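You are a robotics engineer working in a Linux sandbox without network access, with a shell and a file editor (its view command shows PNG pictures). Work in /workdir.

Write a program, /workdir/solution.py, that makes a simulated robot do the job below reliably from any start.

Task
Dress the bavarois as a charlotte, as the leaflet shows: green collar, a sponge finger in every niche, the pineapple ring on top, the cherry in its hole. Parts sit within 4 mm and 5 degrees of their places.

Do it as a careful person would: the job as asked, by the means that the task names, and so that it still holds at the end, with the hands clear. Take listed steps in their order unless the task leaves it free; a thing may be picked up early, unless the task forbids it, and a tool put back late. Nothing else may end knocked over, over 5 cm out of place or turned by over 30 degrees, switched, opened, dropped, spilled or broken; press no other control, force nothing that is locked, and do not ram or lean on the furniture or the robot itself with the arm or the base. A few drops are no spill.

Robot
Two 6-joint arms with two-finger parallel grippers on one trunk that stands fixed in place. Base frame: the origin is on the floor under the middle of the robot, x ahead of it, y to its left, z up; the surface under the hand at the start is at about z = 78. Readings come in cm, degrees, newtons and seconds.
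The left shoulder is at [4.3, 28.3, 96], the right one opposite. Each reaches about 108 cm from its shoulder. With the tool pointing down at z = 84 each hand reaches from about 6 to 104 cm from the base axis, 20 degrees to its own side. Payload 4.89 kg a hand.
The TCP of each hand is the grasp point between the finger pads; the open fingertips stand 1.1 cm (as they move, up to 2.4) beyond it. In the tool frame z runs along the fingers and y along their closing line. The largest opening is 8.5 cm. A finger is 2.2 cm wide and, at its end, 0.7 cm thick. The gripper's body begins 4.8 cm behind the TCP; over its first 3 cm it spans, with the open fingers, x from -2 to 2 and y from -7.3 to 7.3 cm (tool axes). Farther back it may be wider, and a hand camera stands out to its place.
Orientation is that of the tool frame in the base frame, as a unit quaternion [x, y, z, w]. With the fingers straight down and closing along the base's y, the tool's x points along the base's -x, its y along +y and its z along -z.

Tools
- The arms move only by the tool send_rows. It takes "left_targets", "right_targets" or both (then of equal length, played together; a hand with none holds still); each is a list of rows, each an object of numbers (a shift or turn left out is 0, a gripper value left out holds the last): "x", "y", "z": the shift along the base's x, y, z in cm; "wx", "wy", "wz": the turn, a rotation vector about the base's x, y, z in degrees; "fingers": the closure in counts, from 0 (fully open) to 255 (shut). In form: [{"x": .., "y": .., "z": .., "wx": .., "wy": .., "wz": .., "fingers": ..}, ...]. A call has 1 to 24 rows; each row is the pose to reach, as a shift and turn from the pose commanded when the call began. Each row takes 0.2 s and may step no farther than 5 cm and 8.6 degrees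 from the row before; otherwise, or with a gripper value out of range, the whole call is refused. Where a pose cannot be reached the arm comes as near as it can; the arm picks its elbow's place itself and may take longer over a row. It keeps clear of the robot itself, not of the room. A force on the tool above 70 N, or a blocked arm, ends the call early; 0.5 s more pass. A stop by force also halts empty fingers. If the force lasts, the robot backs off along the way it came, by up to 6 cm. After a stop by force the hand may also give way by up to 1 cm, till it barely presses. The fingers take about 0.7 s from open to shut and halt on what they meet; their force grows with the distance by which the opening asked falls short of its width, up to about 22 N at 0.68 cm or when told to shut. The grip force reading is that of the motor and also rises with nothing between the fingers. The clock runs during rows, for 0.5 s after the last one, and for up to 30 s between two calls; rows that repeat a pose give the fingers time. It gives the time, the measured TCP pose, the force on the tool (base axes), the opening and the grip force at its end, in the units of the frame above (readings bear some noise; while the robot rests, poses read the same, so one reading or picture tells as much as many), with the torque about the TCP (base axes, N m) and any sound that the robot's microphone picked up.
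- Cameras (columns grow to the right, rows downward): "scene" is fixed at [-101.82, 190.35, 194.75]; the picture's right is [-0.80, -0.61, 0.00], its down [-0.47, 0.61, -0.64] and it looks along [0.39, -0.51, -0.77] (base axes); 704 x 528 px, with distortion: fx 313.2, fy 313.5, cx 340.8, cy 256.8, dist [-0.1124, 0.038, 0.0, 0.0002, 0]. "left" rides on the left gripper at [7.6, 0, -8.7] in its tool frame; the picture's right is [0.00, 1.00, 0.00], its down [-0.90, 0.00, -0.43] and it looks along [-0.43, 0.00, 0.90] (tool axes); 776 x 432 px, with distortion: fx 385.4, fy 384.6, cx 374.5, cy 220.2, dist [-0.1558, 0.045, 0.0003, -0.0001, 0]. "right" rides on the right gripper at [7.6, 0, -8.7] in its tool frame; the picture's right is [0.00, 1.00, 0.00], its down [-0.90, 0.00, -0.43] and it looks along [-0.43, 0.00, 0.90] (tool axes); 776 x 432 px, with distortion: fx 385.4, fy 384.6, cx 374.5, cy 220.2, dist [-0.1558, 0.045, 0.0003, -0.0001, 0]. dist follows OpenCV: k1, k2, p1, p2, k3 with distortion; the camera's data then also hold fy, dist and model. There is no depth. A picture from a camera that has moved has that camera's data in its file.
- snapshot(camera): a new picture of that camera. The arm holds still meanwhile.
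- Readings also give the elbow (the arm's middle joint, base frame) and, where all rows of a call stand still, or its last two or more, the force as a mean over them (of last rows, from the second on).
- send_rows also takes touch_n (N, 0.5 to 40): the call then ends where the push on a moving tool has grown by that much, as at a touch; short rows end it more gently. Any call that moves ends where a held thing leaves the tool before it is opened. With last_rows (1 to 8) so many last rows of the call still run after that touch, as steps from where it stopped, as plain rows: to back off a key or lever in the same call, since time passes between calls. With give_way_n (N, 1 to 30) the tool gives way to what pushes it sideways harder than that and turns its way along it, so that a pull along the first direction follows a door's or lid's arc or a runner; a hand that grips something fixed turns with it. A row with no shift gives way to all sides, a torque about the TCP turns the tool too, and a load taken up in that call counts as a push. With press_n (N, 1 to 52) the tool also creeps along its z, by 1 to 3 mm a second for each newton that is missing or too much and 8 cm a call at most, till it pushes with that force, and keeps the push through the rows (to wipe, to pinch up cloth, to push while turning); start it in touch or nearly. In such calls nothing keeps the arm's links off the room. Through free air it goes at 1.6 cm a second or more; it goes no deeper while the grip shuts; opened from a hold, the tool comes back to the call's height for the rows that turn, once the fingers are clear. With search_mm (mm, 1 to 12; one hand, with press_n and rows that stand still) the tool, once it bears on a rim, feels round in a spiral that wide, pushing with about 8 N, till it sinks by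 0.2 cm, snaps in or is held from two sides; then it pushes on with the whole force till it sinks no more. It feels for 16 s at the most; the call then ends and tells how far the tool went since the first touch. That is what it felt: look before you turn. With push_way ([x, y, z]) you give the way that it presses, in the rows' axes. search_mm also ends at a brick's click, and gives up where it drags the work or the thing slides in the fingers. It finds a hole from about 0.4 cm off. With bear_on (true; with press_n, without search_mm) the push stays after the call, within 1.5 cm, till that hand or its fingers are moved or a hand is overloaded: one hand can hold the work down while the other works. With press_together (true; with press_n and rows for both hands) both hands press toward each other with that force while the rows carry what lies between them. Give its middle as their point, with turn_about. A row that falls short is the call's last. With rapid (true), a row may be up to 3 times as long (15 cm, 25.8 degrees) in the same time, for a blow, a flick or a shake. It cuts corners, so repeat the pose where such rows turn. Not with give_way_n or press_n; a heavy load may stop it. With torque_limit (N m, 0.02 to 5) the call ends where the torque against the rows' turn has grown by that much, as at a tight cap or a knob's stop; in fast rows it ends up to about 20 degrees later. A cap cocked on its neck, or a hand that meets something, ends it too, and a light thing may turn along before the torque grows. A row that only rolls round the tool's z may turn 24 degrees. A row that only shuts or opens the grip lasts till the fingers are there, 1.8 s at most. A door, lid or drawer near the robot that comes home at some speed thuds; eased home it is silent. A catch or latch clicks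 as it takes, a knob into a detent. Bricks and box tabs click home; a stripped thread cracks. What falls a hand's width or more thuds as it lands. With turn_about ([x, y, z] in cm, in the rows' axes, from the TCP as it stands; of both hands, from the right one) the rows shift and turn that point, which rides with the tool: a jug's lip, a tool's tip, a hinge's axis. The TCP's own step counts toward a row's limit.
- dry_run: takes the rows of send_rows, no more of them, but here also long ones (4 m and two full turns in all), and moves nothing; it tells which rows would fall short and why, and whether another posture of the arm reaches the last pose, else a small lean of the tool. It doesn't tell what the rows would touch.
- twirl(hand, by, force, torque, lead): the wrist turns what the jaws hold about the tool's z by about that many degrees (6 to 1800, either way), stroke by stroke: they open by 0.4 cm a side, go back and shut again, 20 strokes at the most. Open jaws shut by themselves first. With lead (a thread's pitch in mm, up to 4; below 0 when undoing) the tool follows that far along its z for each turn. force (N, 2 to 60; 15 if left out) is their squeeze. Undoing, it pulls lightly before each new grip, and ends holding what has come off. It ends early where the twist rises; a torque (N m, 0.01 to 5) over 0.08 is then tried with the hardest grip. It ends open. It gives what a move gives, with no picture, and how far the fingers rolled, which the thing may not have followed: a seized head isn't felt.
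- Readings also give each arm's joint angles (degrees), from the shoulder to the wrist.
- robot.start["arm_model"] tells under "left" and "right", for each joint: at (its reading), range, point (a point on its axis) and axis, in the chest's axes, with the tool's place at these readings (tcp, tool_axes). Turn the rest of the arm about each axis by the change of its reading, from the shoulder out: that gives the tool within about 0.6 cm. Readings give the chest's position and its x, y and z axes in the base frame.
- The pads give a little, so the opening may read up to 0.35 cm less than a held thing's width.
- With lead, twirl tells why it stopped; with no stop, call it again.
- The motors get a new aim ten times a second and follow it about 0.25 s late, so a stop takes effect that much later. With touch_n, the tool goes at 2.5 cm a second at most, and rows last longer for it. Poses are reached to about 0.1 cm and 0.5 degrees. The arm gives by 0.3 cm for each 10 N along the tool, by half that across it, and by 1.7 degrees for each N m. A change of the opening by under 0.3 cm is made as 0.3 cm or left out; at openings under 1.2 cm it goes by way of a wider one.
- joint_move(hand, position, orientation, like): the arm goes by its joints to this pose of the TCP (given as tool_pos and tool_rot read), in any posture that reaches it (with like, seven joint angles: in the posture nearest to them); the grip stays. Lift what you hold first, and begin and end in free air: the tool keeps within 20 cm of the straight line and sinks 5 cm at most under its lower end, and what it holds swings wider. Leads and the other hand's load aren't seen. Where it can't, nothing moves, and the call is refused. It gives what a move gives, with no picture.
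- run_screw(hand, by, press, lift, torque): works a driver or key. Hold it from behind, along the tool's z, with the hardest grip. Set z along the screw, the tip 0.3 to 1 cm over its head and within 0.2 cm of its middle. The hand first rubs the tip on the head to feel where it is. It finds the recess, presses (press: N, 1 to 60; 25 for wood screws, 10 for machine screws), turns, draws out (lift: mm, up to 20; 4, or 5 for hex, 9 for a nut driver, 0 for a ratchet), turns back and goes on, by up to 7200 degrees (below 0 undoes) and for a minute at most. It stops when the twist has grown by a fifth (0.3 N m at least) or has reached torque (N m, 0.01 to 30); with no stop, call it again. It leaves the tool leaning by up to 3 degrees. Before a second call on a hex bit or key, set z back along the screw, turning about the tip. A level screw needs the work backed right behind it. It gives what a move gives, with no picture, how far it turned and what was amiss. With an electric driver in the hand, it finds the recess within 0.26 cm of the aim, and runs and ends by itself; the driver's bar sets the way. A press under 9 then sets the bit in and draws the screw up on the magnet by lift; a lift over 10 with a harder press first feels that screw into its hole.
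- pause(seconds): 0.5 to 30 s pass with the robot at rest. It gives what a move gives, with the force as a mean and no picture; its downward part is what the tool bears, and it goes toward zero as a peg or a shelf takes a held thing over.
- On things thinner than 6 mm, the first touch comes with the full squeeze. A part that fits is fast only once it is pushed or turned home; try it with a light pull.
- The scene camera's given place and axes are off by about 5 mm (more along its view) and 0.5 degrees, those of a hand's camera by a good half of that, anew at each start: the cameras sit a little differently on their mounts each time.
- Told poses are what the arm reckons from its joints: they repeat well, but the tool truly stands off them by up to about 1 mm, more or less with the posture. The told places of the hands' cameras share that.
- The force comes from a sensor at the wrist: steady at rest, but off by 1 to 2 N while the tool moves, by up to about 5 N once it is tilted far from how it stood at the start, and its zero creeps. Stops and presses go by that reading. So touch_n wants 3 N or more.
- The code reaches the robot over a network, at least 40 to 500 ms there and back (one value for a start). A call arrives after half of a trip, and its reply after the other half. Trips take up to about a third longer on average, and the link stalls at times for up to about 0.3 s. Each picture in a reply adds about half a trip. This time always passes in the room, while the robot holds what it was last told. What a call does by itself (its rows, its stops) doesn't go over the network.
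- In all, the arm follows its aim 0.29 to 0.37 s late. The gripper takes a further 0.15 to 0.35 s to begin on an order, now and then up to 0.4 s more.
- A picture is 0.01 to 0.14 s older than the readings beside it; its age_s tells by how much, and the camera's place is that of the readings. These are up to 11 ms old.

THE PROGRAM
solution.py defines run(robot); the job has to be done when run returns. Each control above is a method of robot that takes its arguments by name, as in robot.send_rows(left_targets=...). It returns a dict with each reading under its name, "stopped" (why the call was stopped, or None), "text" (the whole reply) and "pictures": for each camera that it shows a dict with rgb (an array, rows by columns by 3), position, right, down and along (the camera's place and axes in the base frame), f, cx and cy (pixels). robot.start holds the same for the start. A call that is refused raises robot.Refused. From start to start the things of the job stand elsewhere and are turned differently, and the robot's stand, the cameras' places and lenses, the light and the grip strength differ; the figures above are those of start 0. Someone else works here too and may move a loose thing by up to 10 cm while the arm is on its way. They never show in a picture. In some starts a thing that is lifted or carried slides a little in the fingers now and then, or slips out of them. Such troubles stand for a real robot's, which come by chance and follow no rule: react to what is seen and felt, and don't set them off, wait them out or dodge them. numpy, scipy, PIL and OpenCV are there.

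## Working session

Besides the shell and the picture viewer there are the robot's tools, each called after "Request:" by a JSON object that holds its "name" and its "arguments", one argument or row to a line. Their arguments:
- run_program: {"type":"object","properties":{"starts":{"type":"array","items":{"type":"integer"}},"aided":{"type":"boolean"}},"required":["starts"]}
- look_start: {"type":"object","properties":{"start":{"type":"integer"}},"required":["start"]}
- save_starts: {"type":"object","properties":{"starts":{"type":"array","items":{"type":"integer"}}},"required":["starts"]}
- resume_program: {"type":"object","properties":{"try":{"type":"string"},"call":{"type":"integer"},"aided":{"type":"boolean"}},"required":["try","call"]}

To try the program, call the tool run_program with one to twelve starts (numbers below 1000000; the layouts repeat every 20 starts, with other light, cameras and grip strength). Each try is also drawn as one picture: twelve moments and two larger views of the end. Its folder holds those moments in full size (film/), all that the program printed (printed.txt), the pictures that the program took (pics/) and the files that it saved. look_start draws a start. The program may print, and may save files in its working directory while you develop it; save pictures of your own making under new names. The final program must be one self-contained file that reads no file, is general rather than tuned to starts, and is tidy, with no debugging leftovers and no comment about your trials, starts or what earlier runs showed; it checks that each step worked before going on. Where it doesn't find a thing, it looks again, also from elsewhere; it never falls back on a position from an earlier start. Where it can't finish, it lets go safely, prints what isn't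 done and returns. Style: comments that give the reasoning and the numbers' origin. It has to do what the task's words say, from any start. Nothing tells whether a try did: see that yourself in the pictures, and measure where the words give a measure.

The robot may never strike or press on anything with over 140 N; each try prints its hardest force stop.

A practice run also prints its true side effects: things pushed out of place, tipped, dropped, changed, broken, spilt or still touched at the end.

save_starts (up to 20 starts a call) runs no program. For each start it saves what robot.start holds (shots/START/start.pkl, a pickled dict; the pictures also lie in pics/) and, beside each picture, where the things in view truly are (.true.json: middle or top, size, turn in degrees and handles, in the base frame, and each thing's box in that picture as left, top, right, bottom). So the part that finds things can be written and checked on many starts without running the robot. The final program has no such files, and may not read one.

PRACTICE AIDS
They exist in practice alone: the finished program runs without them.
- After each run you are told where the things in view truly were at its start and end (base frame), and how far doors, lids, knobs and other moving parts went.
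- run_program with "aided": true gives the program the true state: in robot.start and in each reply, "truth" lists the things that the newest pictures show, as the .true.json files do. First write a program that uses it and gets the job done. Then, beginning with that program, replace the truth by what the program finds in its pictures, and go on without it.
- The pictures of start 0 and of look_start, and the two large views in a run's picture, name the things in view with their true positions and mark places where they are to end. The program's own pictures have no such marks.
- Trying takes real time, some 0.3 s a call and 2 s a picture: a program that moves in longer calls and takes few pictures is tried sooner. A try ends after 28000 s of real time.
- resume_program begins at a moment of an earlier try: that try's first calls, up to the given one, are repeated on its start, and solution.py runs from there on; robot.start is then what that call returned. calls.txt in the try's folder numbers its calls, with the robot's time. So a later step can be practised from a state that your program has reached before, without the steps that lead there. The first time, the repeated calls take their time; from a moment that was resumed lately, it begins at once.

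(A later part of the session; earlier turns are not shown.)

```bash
cd /workdir && ls && wc -l src/*.py && cat mk.sh && cat src/p1_geometry.py
```

```text
__pycache__
a.png
b.png
cal2.pkl
cal9.pkl
cals.pkl
col.py
devtail.py
dishgeo.py
ex1.py
ex2.py
ex3.py
ex4.py
ex5.py
ex6.py
ex7.py
geo.py
hook1.py
lib0.py
lib1.py
m0.png
m1.png
m2.png
m3.png
mk.sh
mont.py
off.py
pics
runs
shots
sn.py
solution.py
src
start0
t1.py
t2.py
t3.py
t4.py
t5.py
t6.py
t7.py
tab.py
  135 src/p1_geometry.py
  327 src/p2_vision.py
   71 src/p3_find.py
  120 src/p4_hand.py
  512 src/p5_job.py
 1165 total
#!/bin/bash
# mk.sh [extra.py]: development build; mk.sh final: the plain program
cd /workdir
if [ "$1" = final ]; then cat src/p[1-9]_*.py > solution.py; else cat src/p[1-9]_*.py $1 devtail.py > solution.py; fi
python -m py_compile solution.py && wc -l solution.py
"""Dress a bavarois as a charlotte.

The steps follow the leaflet: collar, pineapple ring, ten sponge fingers, cherry.
Things are found by colour in the hand cameras' pictures and then measured by
fitting their outlines to the edges seen there.  Lengths are in cm, angles in
degrees, forces in N, and places in the base frame unless said otherwise.
"""
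from collections import namedtuple

import cv2
import numpy as np
from scipy.spatial.transform import Rotation

# ----------------------------------------------------------------------------
# The kit, as measured in the hand cameras' pictures.  Heights count from a
# thing's foot for dish and holder, and from its middle for the parts.
# ----------------------------------------------------------------------------
TABLE_Z = 78.0                  # as the robot's description gives it; refined by the dish
PLATE_R, PLATE_Z = 8.95, 0.9
WALL_R, WALL_Z = 7.6, 3.4       # the low wall that takes the collar
LEDGE_Z = 2.8                   # the collar's seat; the niches' pockets open in it
POCKET_OUT, POCKET_HALF, POCKET_Z = 6.5, 1.4, 0.9
NICHE_R, NICHES = 5.75, 10
CREAM_R, CREAM_EDGE_Z, CREAM_Z = 5.02, 6.67, 6.9   # the bavarois: flats, outline, top
COLLAR_IN, COLLAR_OUT, COLLAR_H = 6.8, 7.05, 2.2
RING_IN, RING_OUT, RING_H = 1.22, 3.68, 1.2
SPONGE_H = 8.5
# Half width and half thickness of a sponge finger by the distance from its end.
SPONGE_END = ((0.0, 0.6, 0.25), (0.25, 0.95, 0.42), (0.7, 1.2, 0.55), (1.3, 1.3, 0.6))
# Radius and height of the cherry's profile, from its flat foot to its cap.
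CHERRY_PROFILE = ((0.5, -1.0), (0.95, -0.6), (1.1, 0.0), (0.9, 0.7), (0.35, 1.0))
HOLDER_SIZE = (23.2, 10.4, 3.0)
SLOT_Z = 0.8
SLOTS = [(4.6 * i, 2.8 * j) for i in range(-2, 3) for j in (-1, 1)]

X, Y, Z = np.eye(3)


# ----------------------------------------------------------------------------
# Geometry
# ----------------------------------------------------------------------------
def turn(vector):
    """The rotation matrix of a rotation vector in degrees."""
    return Rotation.from_rotvec(np.asarray(vector, float), degrees=True).as_matrix()


def turn_of(matrix):
    return Rotation.from_matrix(matrix).as_rotvec(degrees=True)


def unit(vector):
    return vector / (np.linalg.norm(vector, axis=-1, keepdims=True) + 1e-12)


def wrap(angle, period=360.0):
    return (angle + period / 2) % period - period / 2


def bearing(vector):
    return float(np.degrees(np.arctan2(vector[1], vector[0])))


def swing(source, target):
    """The shortest turn that takes one direction to another."""
    axis = np.cross(source, target)
    angle = np.degrees(np.arctan2(np.linalg.norm(axis), np.dot(source, target)))
    return turn(angle * unit(axis if axis.any() else np.cross(source, [0.6, 0.8, 0.0])))


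def circle(radius, z, count):
    angle = np.linspace(0, 2 * np.pi, count, endpoint=False)
    return np.c_[radius * np.cos(angle), radius * np.sin(angle), np.full(count, z)]


def corners(xs, ys, zs):
    return np.array([(x, y, z) for x in xs for y in ys for z in zs], float)


class Pose:
    """A place p and axes R; calling it takes points from its frame to its parent's."""

    def __init__(self, p=(0, 0, 0), R=np.eye(3)):
        self.p, self.R = np.array(p, float), np.array(R, float)

    def __call__(self, points):
        return np.asarray(points, float) @ self.R.T + self.p

    def __matmul__(self, other):
        return Pose(self(other.p), self.R @ other.R)

    def inverse(self):
        return Pose(-self.p @ self.R, self.R.T)

    def moved(self, shift, rotation=(0, 0, 0)):
        """Shifted and turned about its own origin, both in the parent's axes."""
        return Pose(self.p + shift, turn(rotation) @ self.R)

    def raised(self, height):
        return self.moved(height * Z)

    @property
    def axis(self):
        return self.R[:, 2]

    @property
    def tilt(self):
        return float(np.degrees(np.arccos(np.clip(self.R[2, 2], -1, 1))))

    @property
    def yaw(self):
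        return bearing(self.R[:, 0])


def pointing_down(yaw=0.0, pitch=0.0):
    """Tool axes.  At yaw 0 the jaws close along y and the camera is on the robot's
    side; a positive pitch swings the fingers away from the camera's side."""
    return turn(yaw * Z) @ turn(-pitch * Y) @ turn(180 * Y)


def fingertip(opening):
    """How far the fingertips stand beyond the TCP: they swing on 5.75 cm links,
    from 1.1 cm when open to 2.45 cm when nearly shut."""
    return np.sqrt(5.75 ** 2 - (opening / 2 - 0.56) ** 2) - 3.3


def jaw_solids(opening):
    """Convex solids in the tool frame that hold the jaws and their links."""
    half, tip = opening / 2, fingertip(opening)
    pad = np.vstack([corners((-1.1, 1.1), (half, half + 0.7), (tip,)),
                     corners((-1.1, 1.1), (half, half + 1.4), (tip - 1.2, tip - 3.6))])
    links = np.vstack([corners((-1.4, 1.4), (half, half + 2.9), (tip - 3.6, tip - 5.0)),
                       corners((-2.0, 2.0), (0.5, min(half + 5.4, 7.3)), (-5.5,))])
    return [solid * (1, side, 1) for solid in (pad, links) for side in (1, -1)]
```

```bash
cd /workdir && cat src/p2_vision.py
```

```text
# ----------------------------------------------------------------------------
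# Pictures
# ----------------------------------------------------------------------------
# Colours are told by a = (R - G) / mean and b = (G - B) / mean, which shadows
# leave alone.  The table's wood serves as the grey card and is brought to WOOD.
WOOD = np.array([1.22, 1.06, 0.72])
TABLE_PATCH = corners(range(56, 80), range(-35, 25), (TABLE_Z,))    # well clear of the floor
HUES = {"wood": (0.16, 0.34), "grey": (0.01, 0.09), "cream": (0.05, 0.35),
        "slate": (-0.15, -0.05), "teal": (-0.27, 0.03), "sponge": (0.30, 0.52)}


def camera_pose(picture):
    axes = np.array([picture["right"], picture["down"], picture["along"]], float).T
    return Pose(picture["position"], Rotation.from_matrix(axes).as_matrix())


class Camera:
    """What is known of one hand's camera."""

    def __init__(self, picture, tool):
        self.on_tool = tool.inverse() @ camera_pose(picture)   # as told
        self.error = Pose()                                    # of that, found on the dish
        self.woods = []

    def gains(self, pixels):
        """White balance, from the wood among these pixels and those of earlier pictures."""
        r, g, b = np.log(pixels + 2).T
        wood = pixels[(abs(r - g - 0.16) < 0.13) & (abs(g - b - 0.45) < 0.2) & (pixels[:, 0] < 245)]
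        if len(wood) > 100:
            self.woods.append(np.median(wood / wood.mean(1, keepdims=True), 0))
        return WOOD / np.median(self.woods, 0) if self.woods else np.ones(3)


class View:
    """One picture, with where it was taken from and its colour maps."""

    def __init__(self, picture, camera, opening):
        self.camera = camera
        self.told = camera_pose(picture)
        self.tool = self.told @ camera.on_tool.inverse()
        self.focal = np.array([picture["f"], picture.get("fy", picture["f"])])
        self.centre = np.array([picture["cx"], picture["cy"]])
        self.dist = picture.get("dist", np.zeros(5))
        rgb = cv2.GaussianBlur(np.float32(picture["rgb"]), (0, 0), 0.8)
        self.size = rgb.shape[:2]
        self.blind = self.cover([self.tool(solid) for solid in jaw_solids(opening)], 5)
        table = self.project(TABLE_PATCH)
        columns, rows = np.int32(table[self.unhidden(table)]).T
        rgb = rgb * np.float32(camera.gains(rgb[rows, columns])) + 3.0   # 3 tames the grain
        mean = rgb.mean(2)
        self.a = (rgb[..., 0] - rgb[..., 1]) / mean
        self.b = (rgb[..., 1] - rgb[..., 2]) / mean
        self.light = np.log(mean)
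        self.cues = {}

    @property
    def eye(self):
        return self.told @ self.camera.error

    def project(self, points):
        q = self.eye.inverse()(points)
        x, y = np.moveaxis(q[..., :2] / np.maximum(q[..., 2:], 0.5), -1, 0)
        k1, k2, p1, p2, k3 = self.dist
        rr = np.minimum(x * x + y * y, 3.0)      # the lens model means nothing farther out
        gain = 1 + rr * (k1 + rr * (k2 + rr * k3))
        return self.centre + self.focal * np.stack(
            [x * gain + 2 * p1 * x * y + p2 * (rr + 2 * x * x),
             y * gain + 2 * p2 * x * y + p1 * (rr + 2 * y * y)], -1)

    def cover(self, solids, margin=2):
        """The mask of the pixels that these convex solids hide."""
        mask = np.zeros(self.size, np.uint8)
        for solid in solids:
            hull = cv2.convexHull(np.int32(np.round(self.project(solid))))
            cv2.fillConvexPoly(mask, hull, 1)
        return cv2.dilate(mask, np.ones((2 * margin + 1,) * 2, np.uint8))

    def sample(self, image, pixels, outside=0.0):
        pixels = np.float32(pixels)
        flat = pixels.reshape(len(pixels), -1, 2) if pixels.size else None
        if flat is None:
            return np.zeros(pixels.shape[:-1])
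        return cv2.remap(image, flat, None, cv2.INTER_LINEAR, borderMode=cv2.BORDER_CONSTANT,
                         borderValue=outside).reshape(pixels.shape[:-1])

    def unhidden(self, pixels, mask=0):
        return self.sample(np.float32(self.blind | mask), pixels, outside=1) == 0

    def cue(self, name):
        """A map that is higher on the thing of that colour than on what lies round it."""
        if name not in self.cues:
            a, b = self.a, self.b
            if name in HUES:
                value = -np.hypot(a - HUES[name][0], b - HUES[name][1])
            else:
                value = {"green": lambda: np.minimum(-a, b),
                         "yellow": lambda: np.minimum(a + b, b),
                         "lit yellow": lambda: self.cue("yellow") + 0.4 * self.light,
                         "red": lambda: np.minimum(a, a + b) - np.maximum(b, 0),
                         "pale": lambda: 0.3 * self.light + self.cue("cream"),
                         "cool": lambda: -a - b,
                         "dark": lambda: -0.4 * self.light}[name]()
            self.cues[name] = np.float32(value)
        return self.cues[name]

    def likeness(self, names):
        """From 0 to 1, how surely each pixel has one of these colours."""
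        ramps = {"green": (0.12, 0.3), "yellow": (0.5, 0.7), "red": (0.3, 0.6)}
        maps = []
        for name in names:
            low, high = ramps.get(name, (-0.19, -0.11))
            maps.append(np.clip((self.cue(name) - low) / (high - low), 0, 1))
        return np.max(maps, 0)


# ----------------------------------------------------------------------------
# Outlines.  A shape is a function of a view and a pose that gives its visible
# edges as a list of (points in its own frame, outward normals in the picture,
# the cue that falls across them).
# ----------------------------------------------------------------------------
def silhouette(view, pose, solid, spacing=5.0):
    """Points every few pixels on the outline of a convex solid, and their normals."""
    pixels = view.project(pose(solid))
    order = cv2.convexHull(np.float32(pixels), returnPoints=False).ravel()
    order = np.r_[order, order[0]]
    run = np.r_[0, np.cumsum(np.linalg.norm(np.diff(pixels[order], axis=0), axis=1))]
    marks = np.linspace(0, run[-1], int(np.clip(run[-1] / spacing, 24, 240)), endpoint=False)
    points = np.stack([np.interp(marks, run, column) for column in solid[order].T], 1)
    pixels = view.project(pose(points))
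    along = unit(np.roll(pixels, -1, 0) - np.roll(pixels, 1, 0))
    return points, np.c_[along[:, 1], -along[:, 0]]


def level_edge(view, pose, points, outward):
    """The picture's normals of an edge that is level in the shape's own frame."""
    pixels = view.project(pose(points))
    along = unit(view.project(pose(points + 0.05 * np.cross(Z, outward))) - pixels)
    normals = np.c_[along[:, 1], -along[:, 0]]
    side = np.sum(normals * (view.project(pose(points + 0.05 * outward)) - pixels), 1)
    return points, normals * np.sign(side)[:, None]


def sight_radius(view, pose, points, z):
    """How far from the shape's axis the lines of sight to these points pass height z."""
    eye = pose.inverse()(view.eye.p)
    share = (z - points[:, 2:]) / (eye[2] - points[:, 2:])
    return np.linalg.norm((points + share * (eye - points))[:, :2], axis=1)


def edge(view, pose, outline, cue, hidden=0, keep=True):
    points, normals = outline
    keep = keep & view.unhidden(view.project(pose(points)), hidden)
    return points[keep], normals[keep], cue


def tube_solid(radius, low, high):
    return np.vstack([circle(radius, low, 60), circle(radius, high, 60)])


def tube_shape(inner, outer, height, cue, hole_cue, rim_only=False, solids=()):
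    """A flat ring.  With rim_only its lower edges, which a seat would hide, are left out."""
    def shape(view, pose):
        hidden = view.cover(solids)
        outline = silhouette(view, pose, tube_solid(outer, -height / 2, height / 2))
        edges = [edge(view, pose, outline, cue, hidden, (outline[0][:, 2] > 0) | (not rim_only))]
        for z in (height / 2,) if rim_only else (height / 2, -height / 2):
            # The hole's outline is made of the parts of each rim that show through the other.
            rim = circle(inner, z, int(20 + 10 * inner))
            edges.append(edge(view, pose, level_edge(view, pose, rim, -unit(rim * (1, 1, 0))),
                              hole_cue, hidden, sight_radius(view, pose, rim, -z) < inner))
        return edges
    return shape


def convex_shape(solid, cue, solids=(), above=-np.inf):
    """A convex thing, seen past other solids and only above a height in its own frame."""
    def shape(view, pose):
        outline = silhouette(view, pose, solid, 3.0)
        return [edge(view, pose, outline, cue, view.cover(solids), outline[0][:, 2] > above)]
    return shape


def sponge_solid():
    x, y, _ = circle(1, 0, 24).T
    section = np.c_[np.sign(x) * abs(x) ** 0.7, np.sign(y) * abs(y) ** 0.7, np.ones(24)]
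    return np.vstack([section * (wide, thick, end * (SPONGE_H / 2 - back))
                      for back, wide, thick in SPONGE_END for end in (1, -1)])


SPONGE = sponge_solid()
CHERRY = np.vstack([circle(r, z, 32) for r, z in CHERRY_PROFILE])
BALL = np.vstack([circle(np.cos(t), np.sin(t), 32) for t in np.linspace(-1.5, 1.5, 17)])
RING = tube_solid(RING_OUT, -RING_H / 2, RING_H / 2)
CREAM = np.vstack([circle(CREAM_R / np.cos(np.pi / NICHES), z, NICHES) @ turn(180 / NICHES * Z)
                   for z in (LEDGE_Z, CREAM_Z)])
HOLDER = corners(*[(-side / 2, side / 2) for side in HOLDER_SIZE[:2]], (0, HOLDER_SIZE[2]))


def round_the_dish(points, outward):
    """An edge of the first niche, which lies along the dish's x, copied to all niches."""
    turns = [turn(360 / NICHES * k * Z).T for k in range(NICHES)]
    return (np.vstack([points @ each for each in turns]),
            np.vstack([np.tile(outward @ each, (len(points), 1)) for each in turns]))


def dish_shape(solids=()):
    """The plate's rim, the bavarois' flats and the pockets' mouths."""
    across, depth = np.linspace(-1.1, 1.1, 7), np.linspace(5.35, 6.25, 4)
    flats = round_the_dish(corners((CREAM_R,), across, (CREAM_EDGE_Z,)), X)
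    mouths = [round_the_dish(corners((POCKET_OUT,), across, (LEDGE_Z,)), X)] + [
        round_the_dish(corners(depth, (side * POCKET_HALF,), (LEDGE_Z,)), side * Y)
        for side in (1, -1)]
    rim = circle(PLATE_R, PLATE_Z, 120)

    def shape(view, pose):
        def facing(points, outward):
            return np.sum(unit(pose.inverse()(view.eye.p) - points) * outward, 1)

        hidden = view.cover(solids)
        below = hidden | view.cover([pose(CREAM)]) | cv2.dilate(
            np.uint8(view.likeness(["green"]) > 0.5), np.ones((5, 5), np.uint8))
        wall = view.cover([pose(tube_solid(WALL_R, PLATE_Z, WALL_Z))])
        edges = [edge(view, pose, level_edge(view, pose, rim, unit(rim * (1, 1, 0))), "cool",
                      below | wall),
                 edge(view, pose, level_edge(view, pose, *flats), "pale", hidden,
                      facing(*flats) < -0.02)]
        # A pocket's edge is sharp only where its own wall is out of sight below it.
        return edges + [edge(view, pose, level_edge(view, pose, *mouth), "dark", below,
                             (facing(*mouth) > 0.03)
                             & (sight_radius(view, pose, mouth[0], WALL_Z) < 7.0))
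                        for mouth in mouths]
    return shape


def holder_shape(solids=()):
    """The edges of the holder's top."""
    length, width, height = HOLDER_SIZE
    along = np.linspace(-0.47, 0.47, 40)
    sides = [(corners(along * length, (side * width / 2,), (height,)), side * Y) for side in (1, -1)]
    sides += [(corners((side * length / 2,), along * width, (height,)), side * X) for side in (1, -1)]

    def shape(view, pose):
        hidden, eye = view.cover(solids), pose.inverse()(view.eye.p)
        # Above a side face that shows, the top's edge has too little contrast.
        return [edge(view, pose, level_edge(view, pose, points, outward), "cool", hidden,
                     unit(eye - points) @ outward < 0.02) for points, outward in sides]
    return shape


# ----------------------------------------------------------------------------
# Measuring by outlines
# ----------------------------------------------------------------------------
Fit = namedtuple("Fit", "pose support count")
Trace = namedtuple("Trace", "points ways offsets found")
GRAIN = 0.06           # how far edges lie from an outline that fits: a pixel, or a scallop
# How far a fit may be expected to move a pose: x, y, z, and the turns about them.
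FREE = (2, 2, 1, 10, 10, 10)
STANDING = (2, 2, 0.01, 0.01, 0.01, 10)


def trace(view, shape, pose, span):
    """Looks for the sharpest edge within span of each point of a shape's outline.
    Gives the points, the way out across the line of sight, and how far out the edges lie."""
    traces = []
    for points, normals, cue in shape(view, pose):
        points = pose(points)
        pixels = view.project(points)
        slopes = np.stack([np.sum(normals * (view.project(points + 0.01 * way) - pixels), 1)
                           for way in (X, Y, Z)], 1) / 0.01
        reach = max(2.5, span * view.focal[0] / np.linalg.norm(pose.p - view.eye.p))
        steps = np.arange(-reach - 1, reach + 1.01, 0.5)
        line = pixels[:, None] + normals[:, None] * steps[:, None]
        beside = np.c_[normals[:, 1], -normals[:, 0]][:, None]
        profile = sum(view.sample(view.cue(cue), line + k * beside, np.nan) for k in (-1.2, 0, 1.2))
        fall = np.nan_to_num(profile[:, :-4] - profile[:, 4:]) / 3      # over two pixels
        best = np.argmax(fall, 1)
        inner = np.clip(best, 1, fall.shape[1] - 2)
        before, peak, after = (fall[np.arange(len(fall)), inner + k] for k in (-1, 0, 1))
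        vertex = (before - after) / np.minimum(2 * (before + after - 2 * peak), -1e-6)
        offsets = steps[inner + 2] + 0.5 * np.clip(vertex, -1, 1)
        traces.append((points, unit(slopes), offsets / (np.linalg.norm(slopes, axis=1) + 1e-9),
                       (best == inner) & (peak > 0.035)))      # 0.035: above the grain
    return Trace(*(np.concatenate(part) for part in zip(*traces)))


def fit(shape, pose, views, freedom=FREE, span=0.6, calibrate=False):
    """Moves a pose until the shape's outline lies on the edges in all views.

    One more unknown takes up the blur that makes a thing look a little larger or
    smaller.  With calibrate, the error of the views' camera is found as well."""
    camera, guess = views[0].camera, pose
    # A camera's mount is off by about 3 mm and 0.3 degrees.
    mount = (0.3, 0.3, 0.3, 0.4, 0.4, 0.4) if calibrate else (1e-5,) * 6
    spread = np.r_[freedom, mount, 0.008]
    for width in np.r_[span, np.geomspace(span, 0.18, 12 if calibrate else 6)]:
        rows, offsets = [], []
        for view in views:
            points, ways, offset, found = trace(view, shape, pose, width)
            eye = view.eye
            rows.append(np.c_[ways, np.radians(np.cross(points - pose.p, ways)),
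                              -ways @ eye.R, -np.radians(np.cross(points - eye.p, ways)) @ eye.R,
                              np.ones(len(points))][found])
            offsets.append(offset[found])
        rows, offsets = np.vstack(rows) * spread, np.concatenate(offsets)
        so_far = np.r_[pose.p - guess.p, turn_of(pose.R @ guess.R.T), np.zeros(7)]
        if calibrate:
            so_far[6:12] = np.r_[camera.error.p, turn_of(camera.error.R)]
        step = np.zeros(13)
        for scale in np.geomspace(width, max(1.5 * GRAIN, width / 3), 6):
            weights = (1 / GRAIN / (1 + ((offsets - rows @ step) / scale) ** 2)) ** 2
            step = np.linalg.solve(rows.T * weights @ rows + np.eye(13),
                                   rows.T @ (weights * offsets) - so_far / spread)
        step *= spread
        pose = pose.moved(step[:3], step[3:6])
        if calibrate:
            camera.error = camera.error @ Pose(step[6:9], turn(step[9:12]))
    return judge(shape, pose, views)


def judge(shape, pose, views):
    """Which share of the outline has its edge, in the view where that is least."""
    traces = [trace(view, shape, pose, 5 * GRAIN) for view in views]
    hits = [each.found & (abs(each.offsets) < 2 * GRAIN) for each in traces]
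    shares = [np.mean(each) for each in hits if len(each) >= 10]
    return Fit(pose, float(min(shares, default=0.0)), int(sum(map(np.sum, hits))))
```

```bash
cd /workdir && cat src/p3_find.py src/p4_hand.py
```

```text
# ----------------------------------------------------------------------------
# Finding things by colour
# ----------------------------------------------------------------------------
# A pattern says which colours lie (or, with "no", do not lie) in bands round a
# thing's middle, at a height over it.  For an oblong thing the bands run round a
# box.  The leaflet shows all parts too, but on paper instead of bare ground.
Band = namedtuple("Band", "height inner outer colours weight", defaults=(1.0,))
Pattern = namedtuple("Pattern", "bands box", defaults=(None,))
GROUND = "wood slate teal"
DISH_PATTERN = Pattern([Band(1.5, 7.7, 8.7, "grey cream green"), Band(1.5, 7.7, 8.7, "no wood", 0.5),
                        Band(7.0, 0, 3.3, "cream yellow"), Band(0.5, 10, 11.5, GROUND)])
HOLDER_PATTERN = Pattern([Band(3, -1.6, -0.3, "teal sponge"), Band(3, -4, -0.3, "teal", 0.5),
                          Band(3, 1.5, 3, "no teal slate")], np.divide(HOLDER_SIZE[:2], 2))
COLLAR_PATTERN = Pattern([Band(0.3, 6.7, 7.1, "near green"), Band(0, 0, 5, "no green"),
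                          Band(-1, 9.5, 11, GROUND, 0.5)])
RING_PATTERN = Pattern([Band(0.4, 1.9, 3.2, "yellow"), Band(0, 4.5, 5.5, "no yellow"),
                        Band(0, 5, 7, GROUND, 0.5)])
CHERRY_PATTERN = Pattern([Band(0, 0, 0.7, "red"), Band(0, 1.8, 2.5, "no red"),
                          Band(0, 2, 4, GROUND, 0.5)])
CELL = 0.35
MAP = np.stack(np.meshgrid(np.arange(30, 100, CELL), np.arange(-80, 55, CELL), indexing="ij"), -1)


def plan(view, colours, z):
    """A colour's likeness laid out on the map at height z, and where the view shows that."""
    words = colours.split()
    likeness = view.likeness([word for word in words if word not in ("no", "near")])
    pixels = view.project(np.dstack([MAP, np.full(MAP.shape[:2], z)]))
    if "near" in words:                  # a thin thing counts for 0.6 cm round it
        reach = int(0.6 * view.focal[0] / (view.eye.p[2] - z))
        likeness = cv2.dilate(likeness, cv2.getStructuringElement(cv2.MORPH_ELLIPSE,
                                                                  (2 * reach + 1,) * 2))
    shown = np.float32(view.unhidden(pixels))
    values = view.sample(likeness, pixels)
    return np.float32(1 - values if "no" in words else values) * shown, shown


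def spot(view, pattern, z):
    """The pattern's best matches in a view for a thing at height z, as (score, pose)."""
    plans = [plan(view, band.colours, z + band.height) for band in pattern.bands]
    matches = []
    for yaw in [0] if pattern.box is None else range(0, 180, 8):
        score = 1.0
        for band, (values, shown) in zip(pattern.bands, plans):
            size = int((band.outer + (0 if pattern.box is None else np.hypot(*pattern.box) + 2)) / CELL)
            grid = np.moveaxis(np.mgrid[-size:size + 1, -size:size + 1], 0, -1) * CELL
            if pattern.box is None:
                radius = np.linalg.norm(grid, axis=2)
            else:
                radius = np.max(abs(grid @ turn(yaw * Z)[:2, :2]) - pattern.box, axis=2)
            kernel = np.float32((radius >= band.inner) & (radius <= band.outer))
            total, area = (cv2.filter2D(each, -1, kernel / kernel.sum(),
                                        borderType=cv2.BORDER_CONSTANT) for each in (values, shown))
            # A quarter of a band may be out of sight at no cost.
            score = score * (1 - band.weight + band.weight * total / np.maximum(area, 0.75))
        score = cv2.GaussianBlur(score, (0, 0), 1.0)
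        peaks = (score > 0.3) & (score == cv2.dilate(score, np.ones((15, 15), np.uint8)))
        matches += [(float(score[i, j]), Pose((*MAP[i, j], z), turn(yaw * Z)))
                    for i, j in np.argwhere(peaks)]
    return distinct(matches)


def distinct(matches):
    """Best first, and only the best of those that lie together."""
    kept = []
    for score, pose in sorted(matches, key=lambda match: -match[0]):
        if all(np.linalg.norm((pose.p - other.p)[:2]) > 4 for _, other in kept):
            kept.append((score, pose))
    return kept


# ----------------------------------------------------------------------------
# The hands
# ----------------------------------------------------------------------------
class Setback(Exception):
    """Something did not go as planned; the step may be tried again."""


def counts(opening):
    """The closure that gives an opening: 0 is 8.5 cm, 255 is shut."""
    return int(round(255 * (1 - opening / 8.5)))


def gripper_points(opening):
    """Points on the jaws, the body, the wrist and the camera, in the tool frame."""
    return np.vstack(jaw_solids(opening) + [circle(4.5, z, 12) for z in (-9, -14, -19, -24)]
                     + [corners((5.5, 9.6), (-3, 0, 3), (-7, -11))])


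def tool_yaw(pose):
    return wrap(bearing(pose.R[:, 1]) - 90)


def backed(tool, distance):
    """The tool's pose, drawn back along its fingers."""
    return tool.moved(-distance * tool.axis)


class Hand:
    """One arm with its gripper and camera."""

    def __init__(self, robot, side):
        self.robot, self.side, self.reading = robot, side, robot.start
        self.aim = self.pose           # the commanded pose, from which rows are counted
        self.camera = Camera(robot.start["pictures"][side], self.pose)
        self.shoulder = np.add(robot.start["chest position"],
                               robot.start["arm_model"][side]["point"][0])
        self.source = None             # the tool's pose where it took what it now holds

    @property
    def pose(self):
        return Pose(self.reading[self.side + "_tool_pos"],
                    Rotation.from_quat(self.reading[self.side + "_tool_rot"]).as_matrix())

    @property
    def opening(self):
        return self.reading[self.side + "_width"]

    @property
    def squeeze(self):
        return self.reading[self.side + "_finger_force"]

    def overreach(self, tool):
        """By how much a pose is too far.  The wrist lies 24.2 cm behind the TCP; the arm's
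        two long links make 83.7 cm and its offsets 8.9 cm, of which 2 cm are kept spare."""
        wrist = backed(tool, 24.2).p - self.shoulder
        return np.hypot(*wrist[:2]) - 6.9 - np.sqrt(max(83.7 ** 2 - wrist[2] ** 2, 0))

    def picture(self):
        picture = self.robot.snapshot(camera=self.side)["pictures"][self.side]
        return View(picture, self.camera, self.opening)

    def send(self, rows, **options):
        self.reading = self.robot.send_rows(**{self.side + "_targets": rows}, **options)
        if self.reading["stopped"]:
            self.aim = self.pose
        return not self.reading["stopped"]

    def move(self, goal, step=3.0, touch=None, opening=None):
        """Goes straight to a pose in rows of that step; tells whether it got there."""
        options = {} if touch is None else {"touch_n": touch}
        fingers = {} if opening is None else {"fingers": counts(opening)}
        while True:
            way = np.r_[goal.p - self.aim.p, turn_of(goal.R @ self.aim.R.T)]
            count = int(max(np.linalg.norm(way[:3]) / step, np.linalg.norm(way[3:]) / 8)) + 1
            # Two more rows at the goal let the arm settle; a call takes 24 at most.
            shares = np.minimum(np.arange(1, min(count + 2, 24) + 1) / count, 1)
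            if not self.send([dict(zip(("x", "y", "z", "wx", "wy", "wz"), map(float, way * share)),
                                   **fingers) for share in shares], **options):
                return False
            self.aim = self.aim.moved(way[:3] * shares[-1], way[3:] * shares[-1])
            miss = np.r_[self.pose.p - self.aim.p, turn_of(self.pose.R @ self.aim.R.T)]
            if np.linalg.norm(miss[:3]) > 0.6 or np.linalg.norm(miss[3:]) > 2.5:
                self.aim = self.pose     # a pose that is missed is no longer the commanded one
                return False
            if touch is None:            # in free air the readings keep the sum from drifting
                self.aim = self.aim.moved(0.25 * miss[:3], 0.25 * miss[3:])
            if shares[-1] == 1:
                return True

    def travel(self, goal, height, opening=None):
        """Goes up to a safe height, across, and down to a pose."""
        start = Pose((*self.aim.p[:2], max(self.aim.p[2], height)), self.aim.R)
        over = Pose((*goal.p[:2], max(goal.p[2], height)), goal.R)
        legs = [start, over, goal]
        if abs(tool_yaw(over) - tool_yaw(start)) > 135:   # the wrist cannot turn round the back
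            legs.insert(1, Pose((start.p + over.p) / 2,
                                pointing_down((tool_yaw(over) + tool_yaw(start)) / 2)))
        return all(self.move(leg, opening=opening) for leg in legs
                   if leg is goal and opening is not None or not self.is_at(leg))

    def is_at(self, pose):
        return (np.linalg.norm(pose.p - self.aim.p) < 0.15
                and np.linalg.norm(turn_of(pose.R @ self.aim.R.T)) < 0.6)

    def jaws(self, closure):
        if not self.send([{"fingers": int(closure)}]):
            self.reading = self.robot.pause(seconds=1.0)    # the jaws may still be on their way

    def pinch(self, widest, narrowest, force):
        """Takes hold of a soft thing.  Asked for a millimetre less than the thing's width
        the jaws would press with 20 N, so they try one count (0.33 mm) after another.
        They make no change under 3 mm, hence the step back in between."""
        for closure in range(counts(widest), counts(narrowest) + 1):
            self.jaws(closure)
            if self.squeeze >= force:
                return True
            self.jaws(closure - 12)
        return False
```

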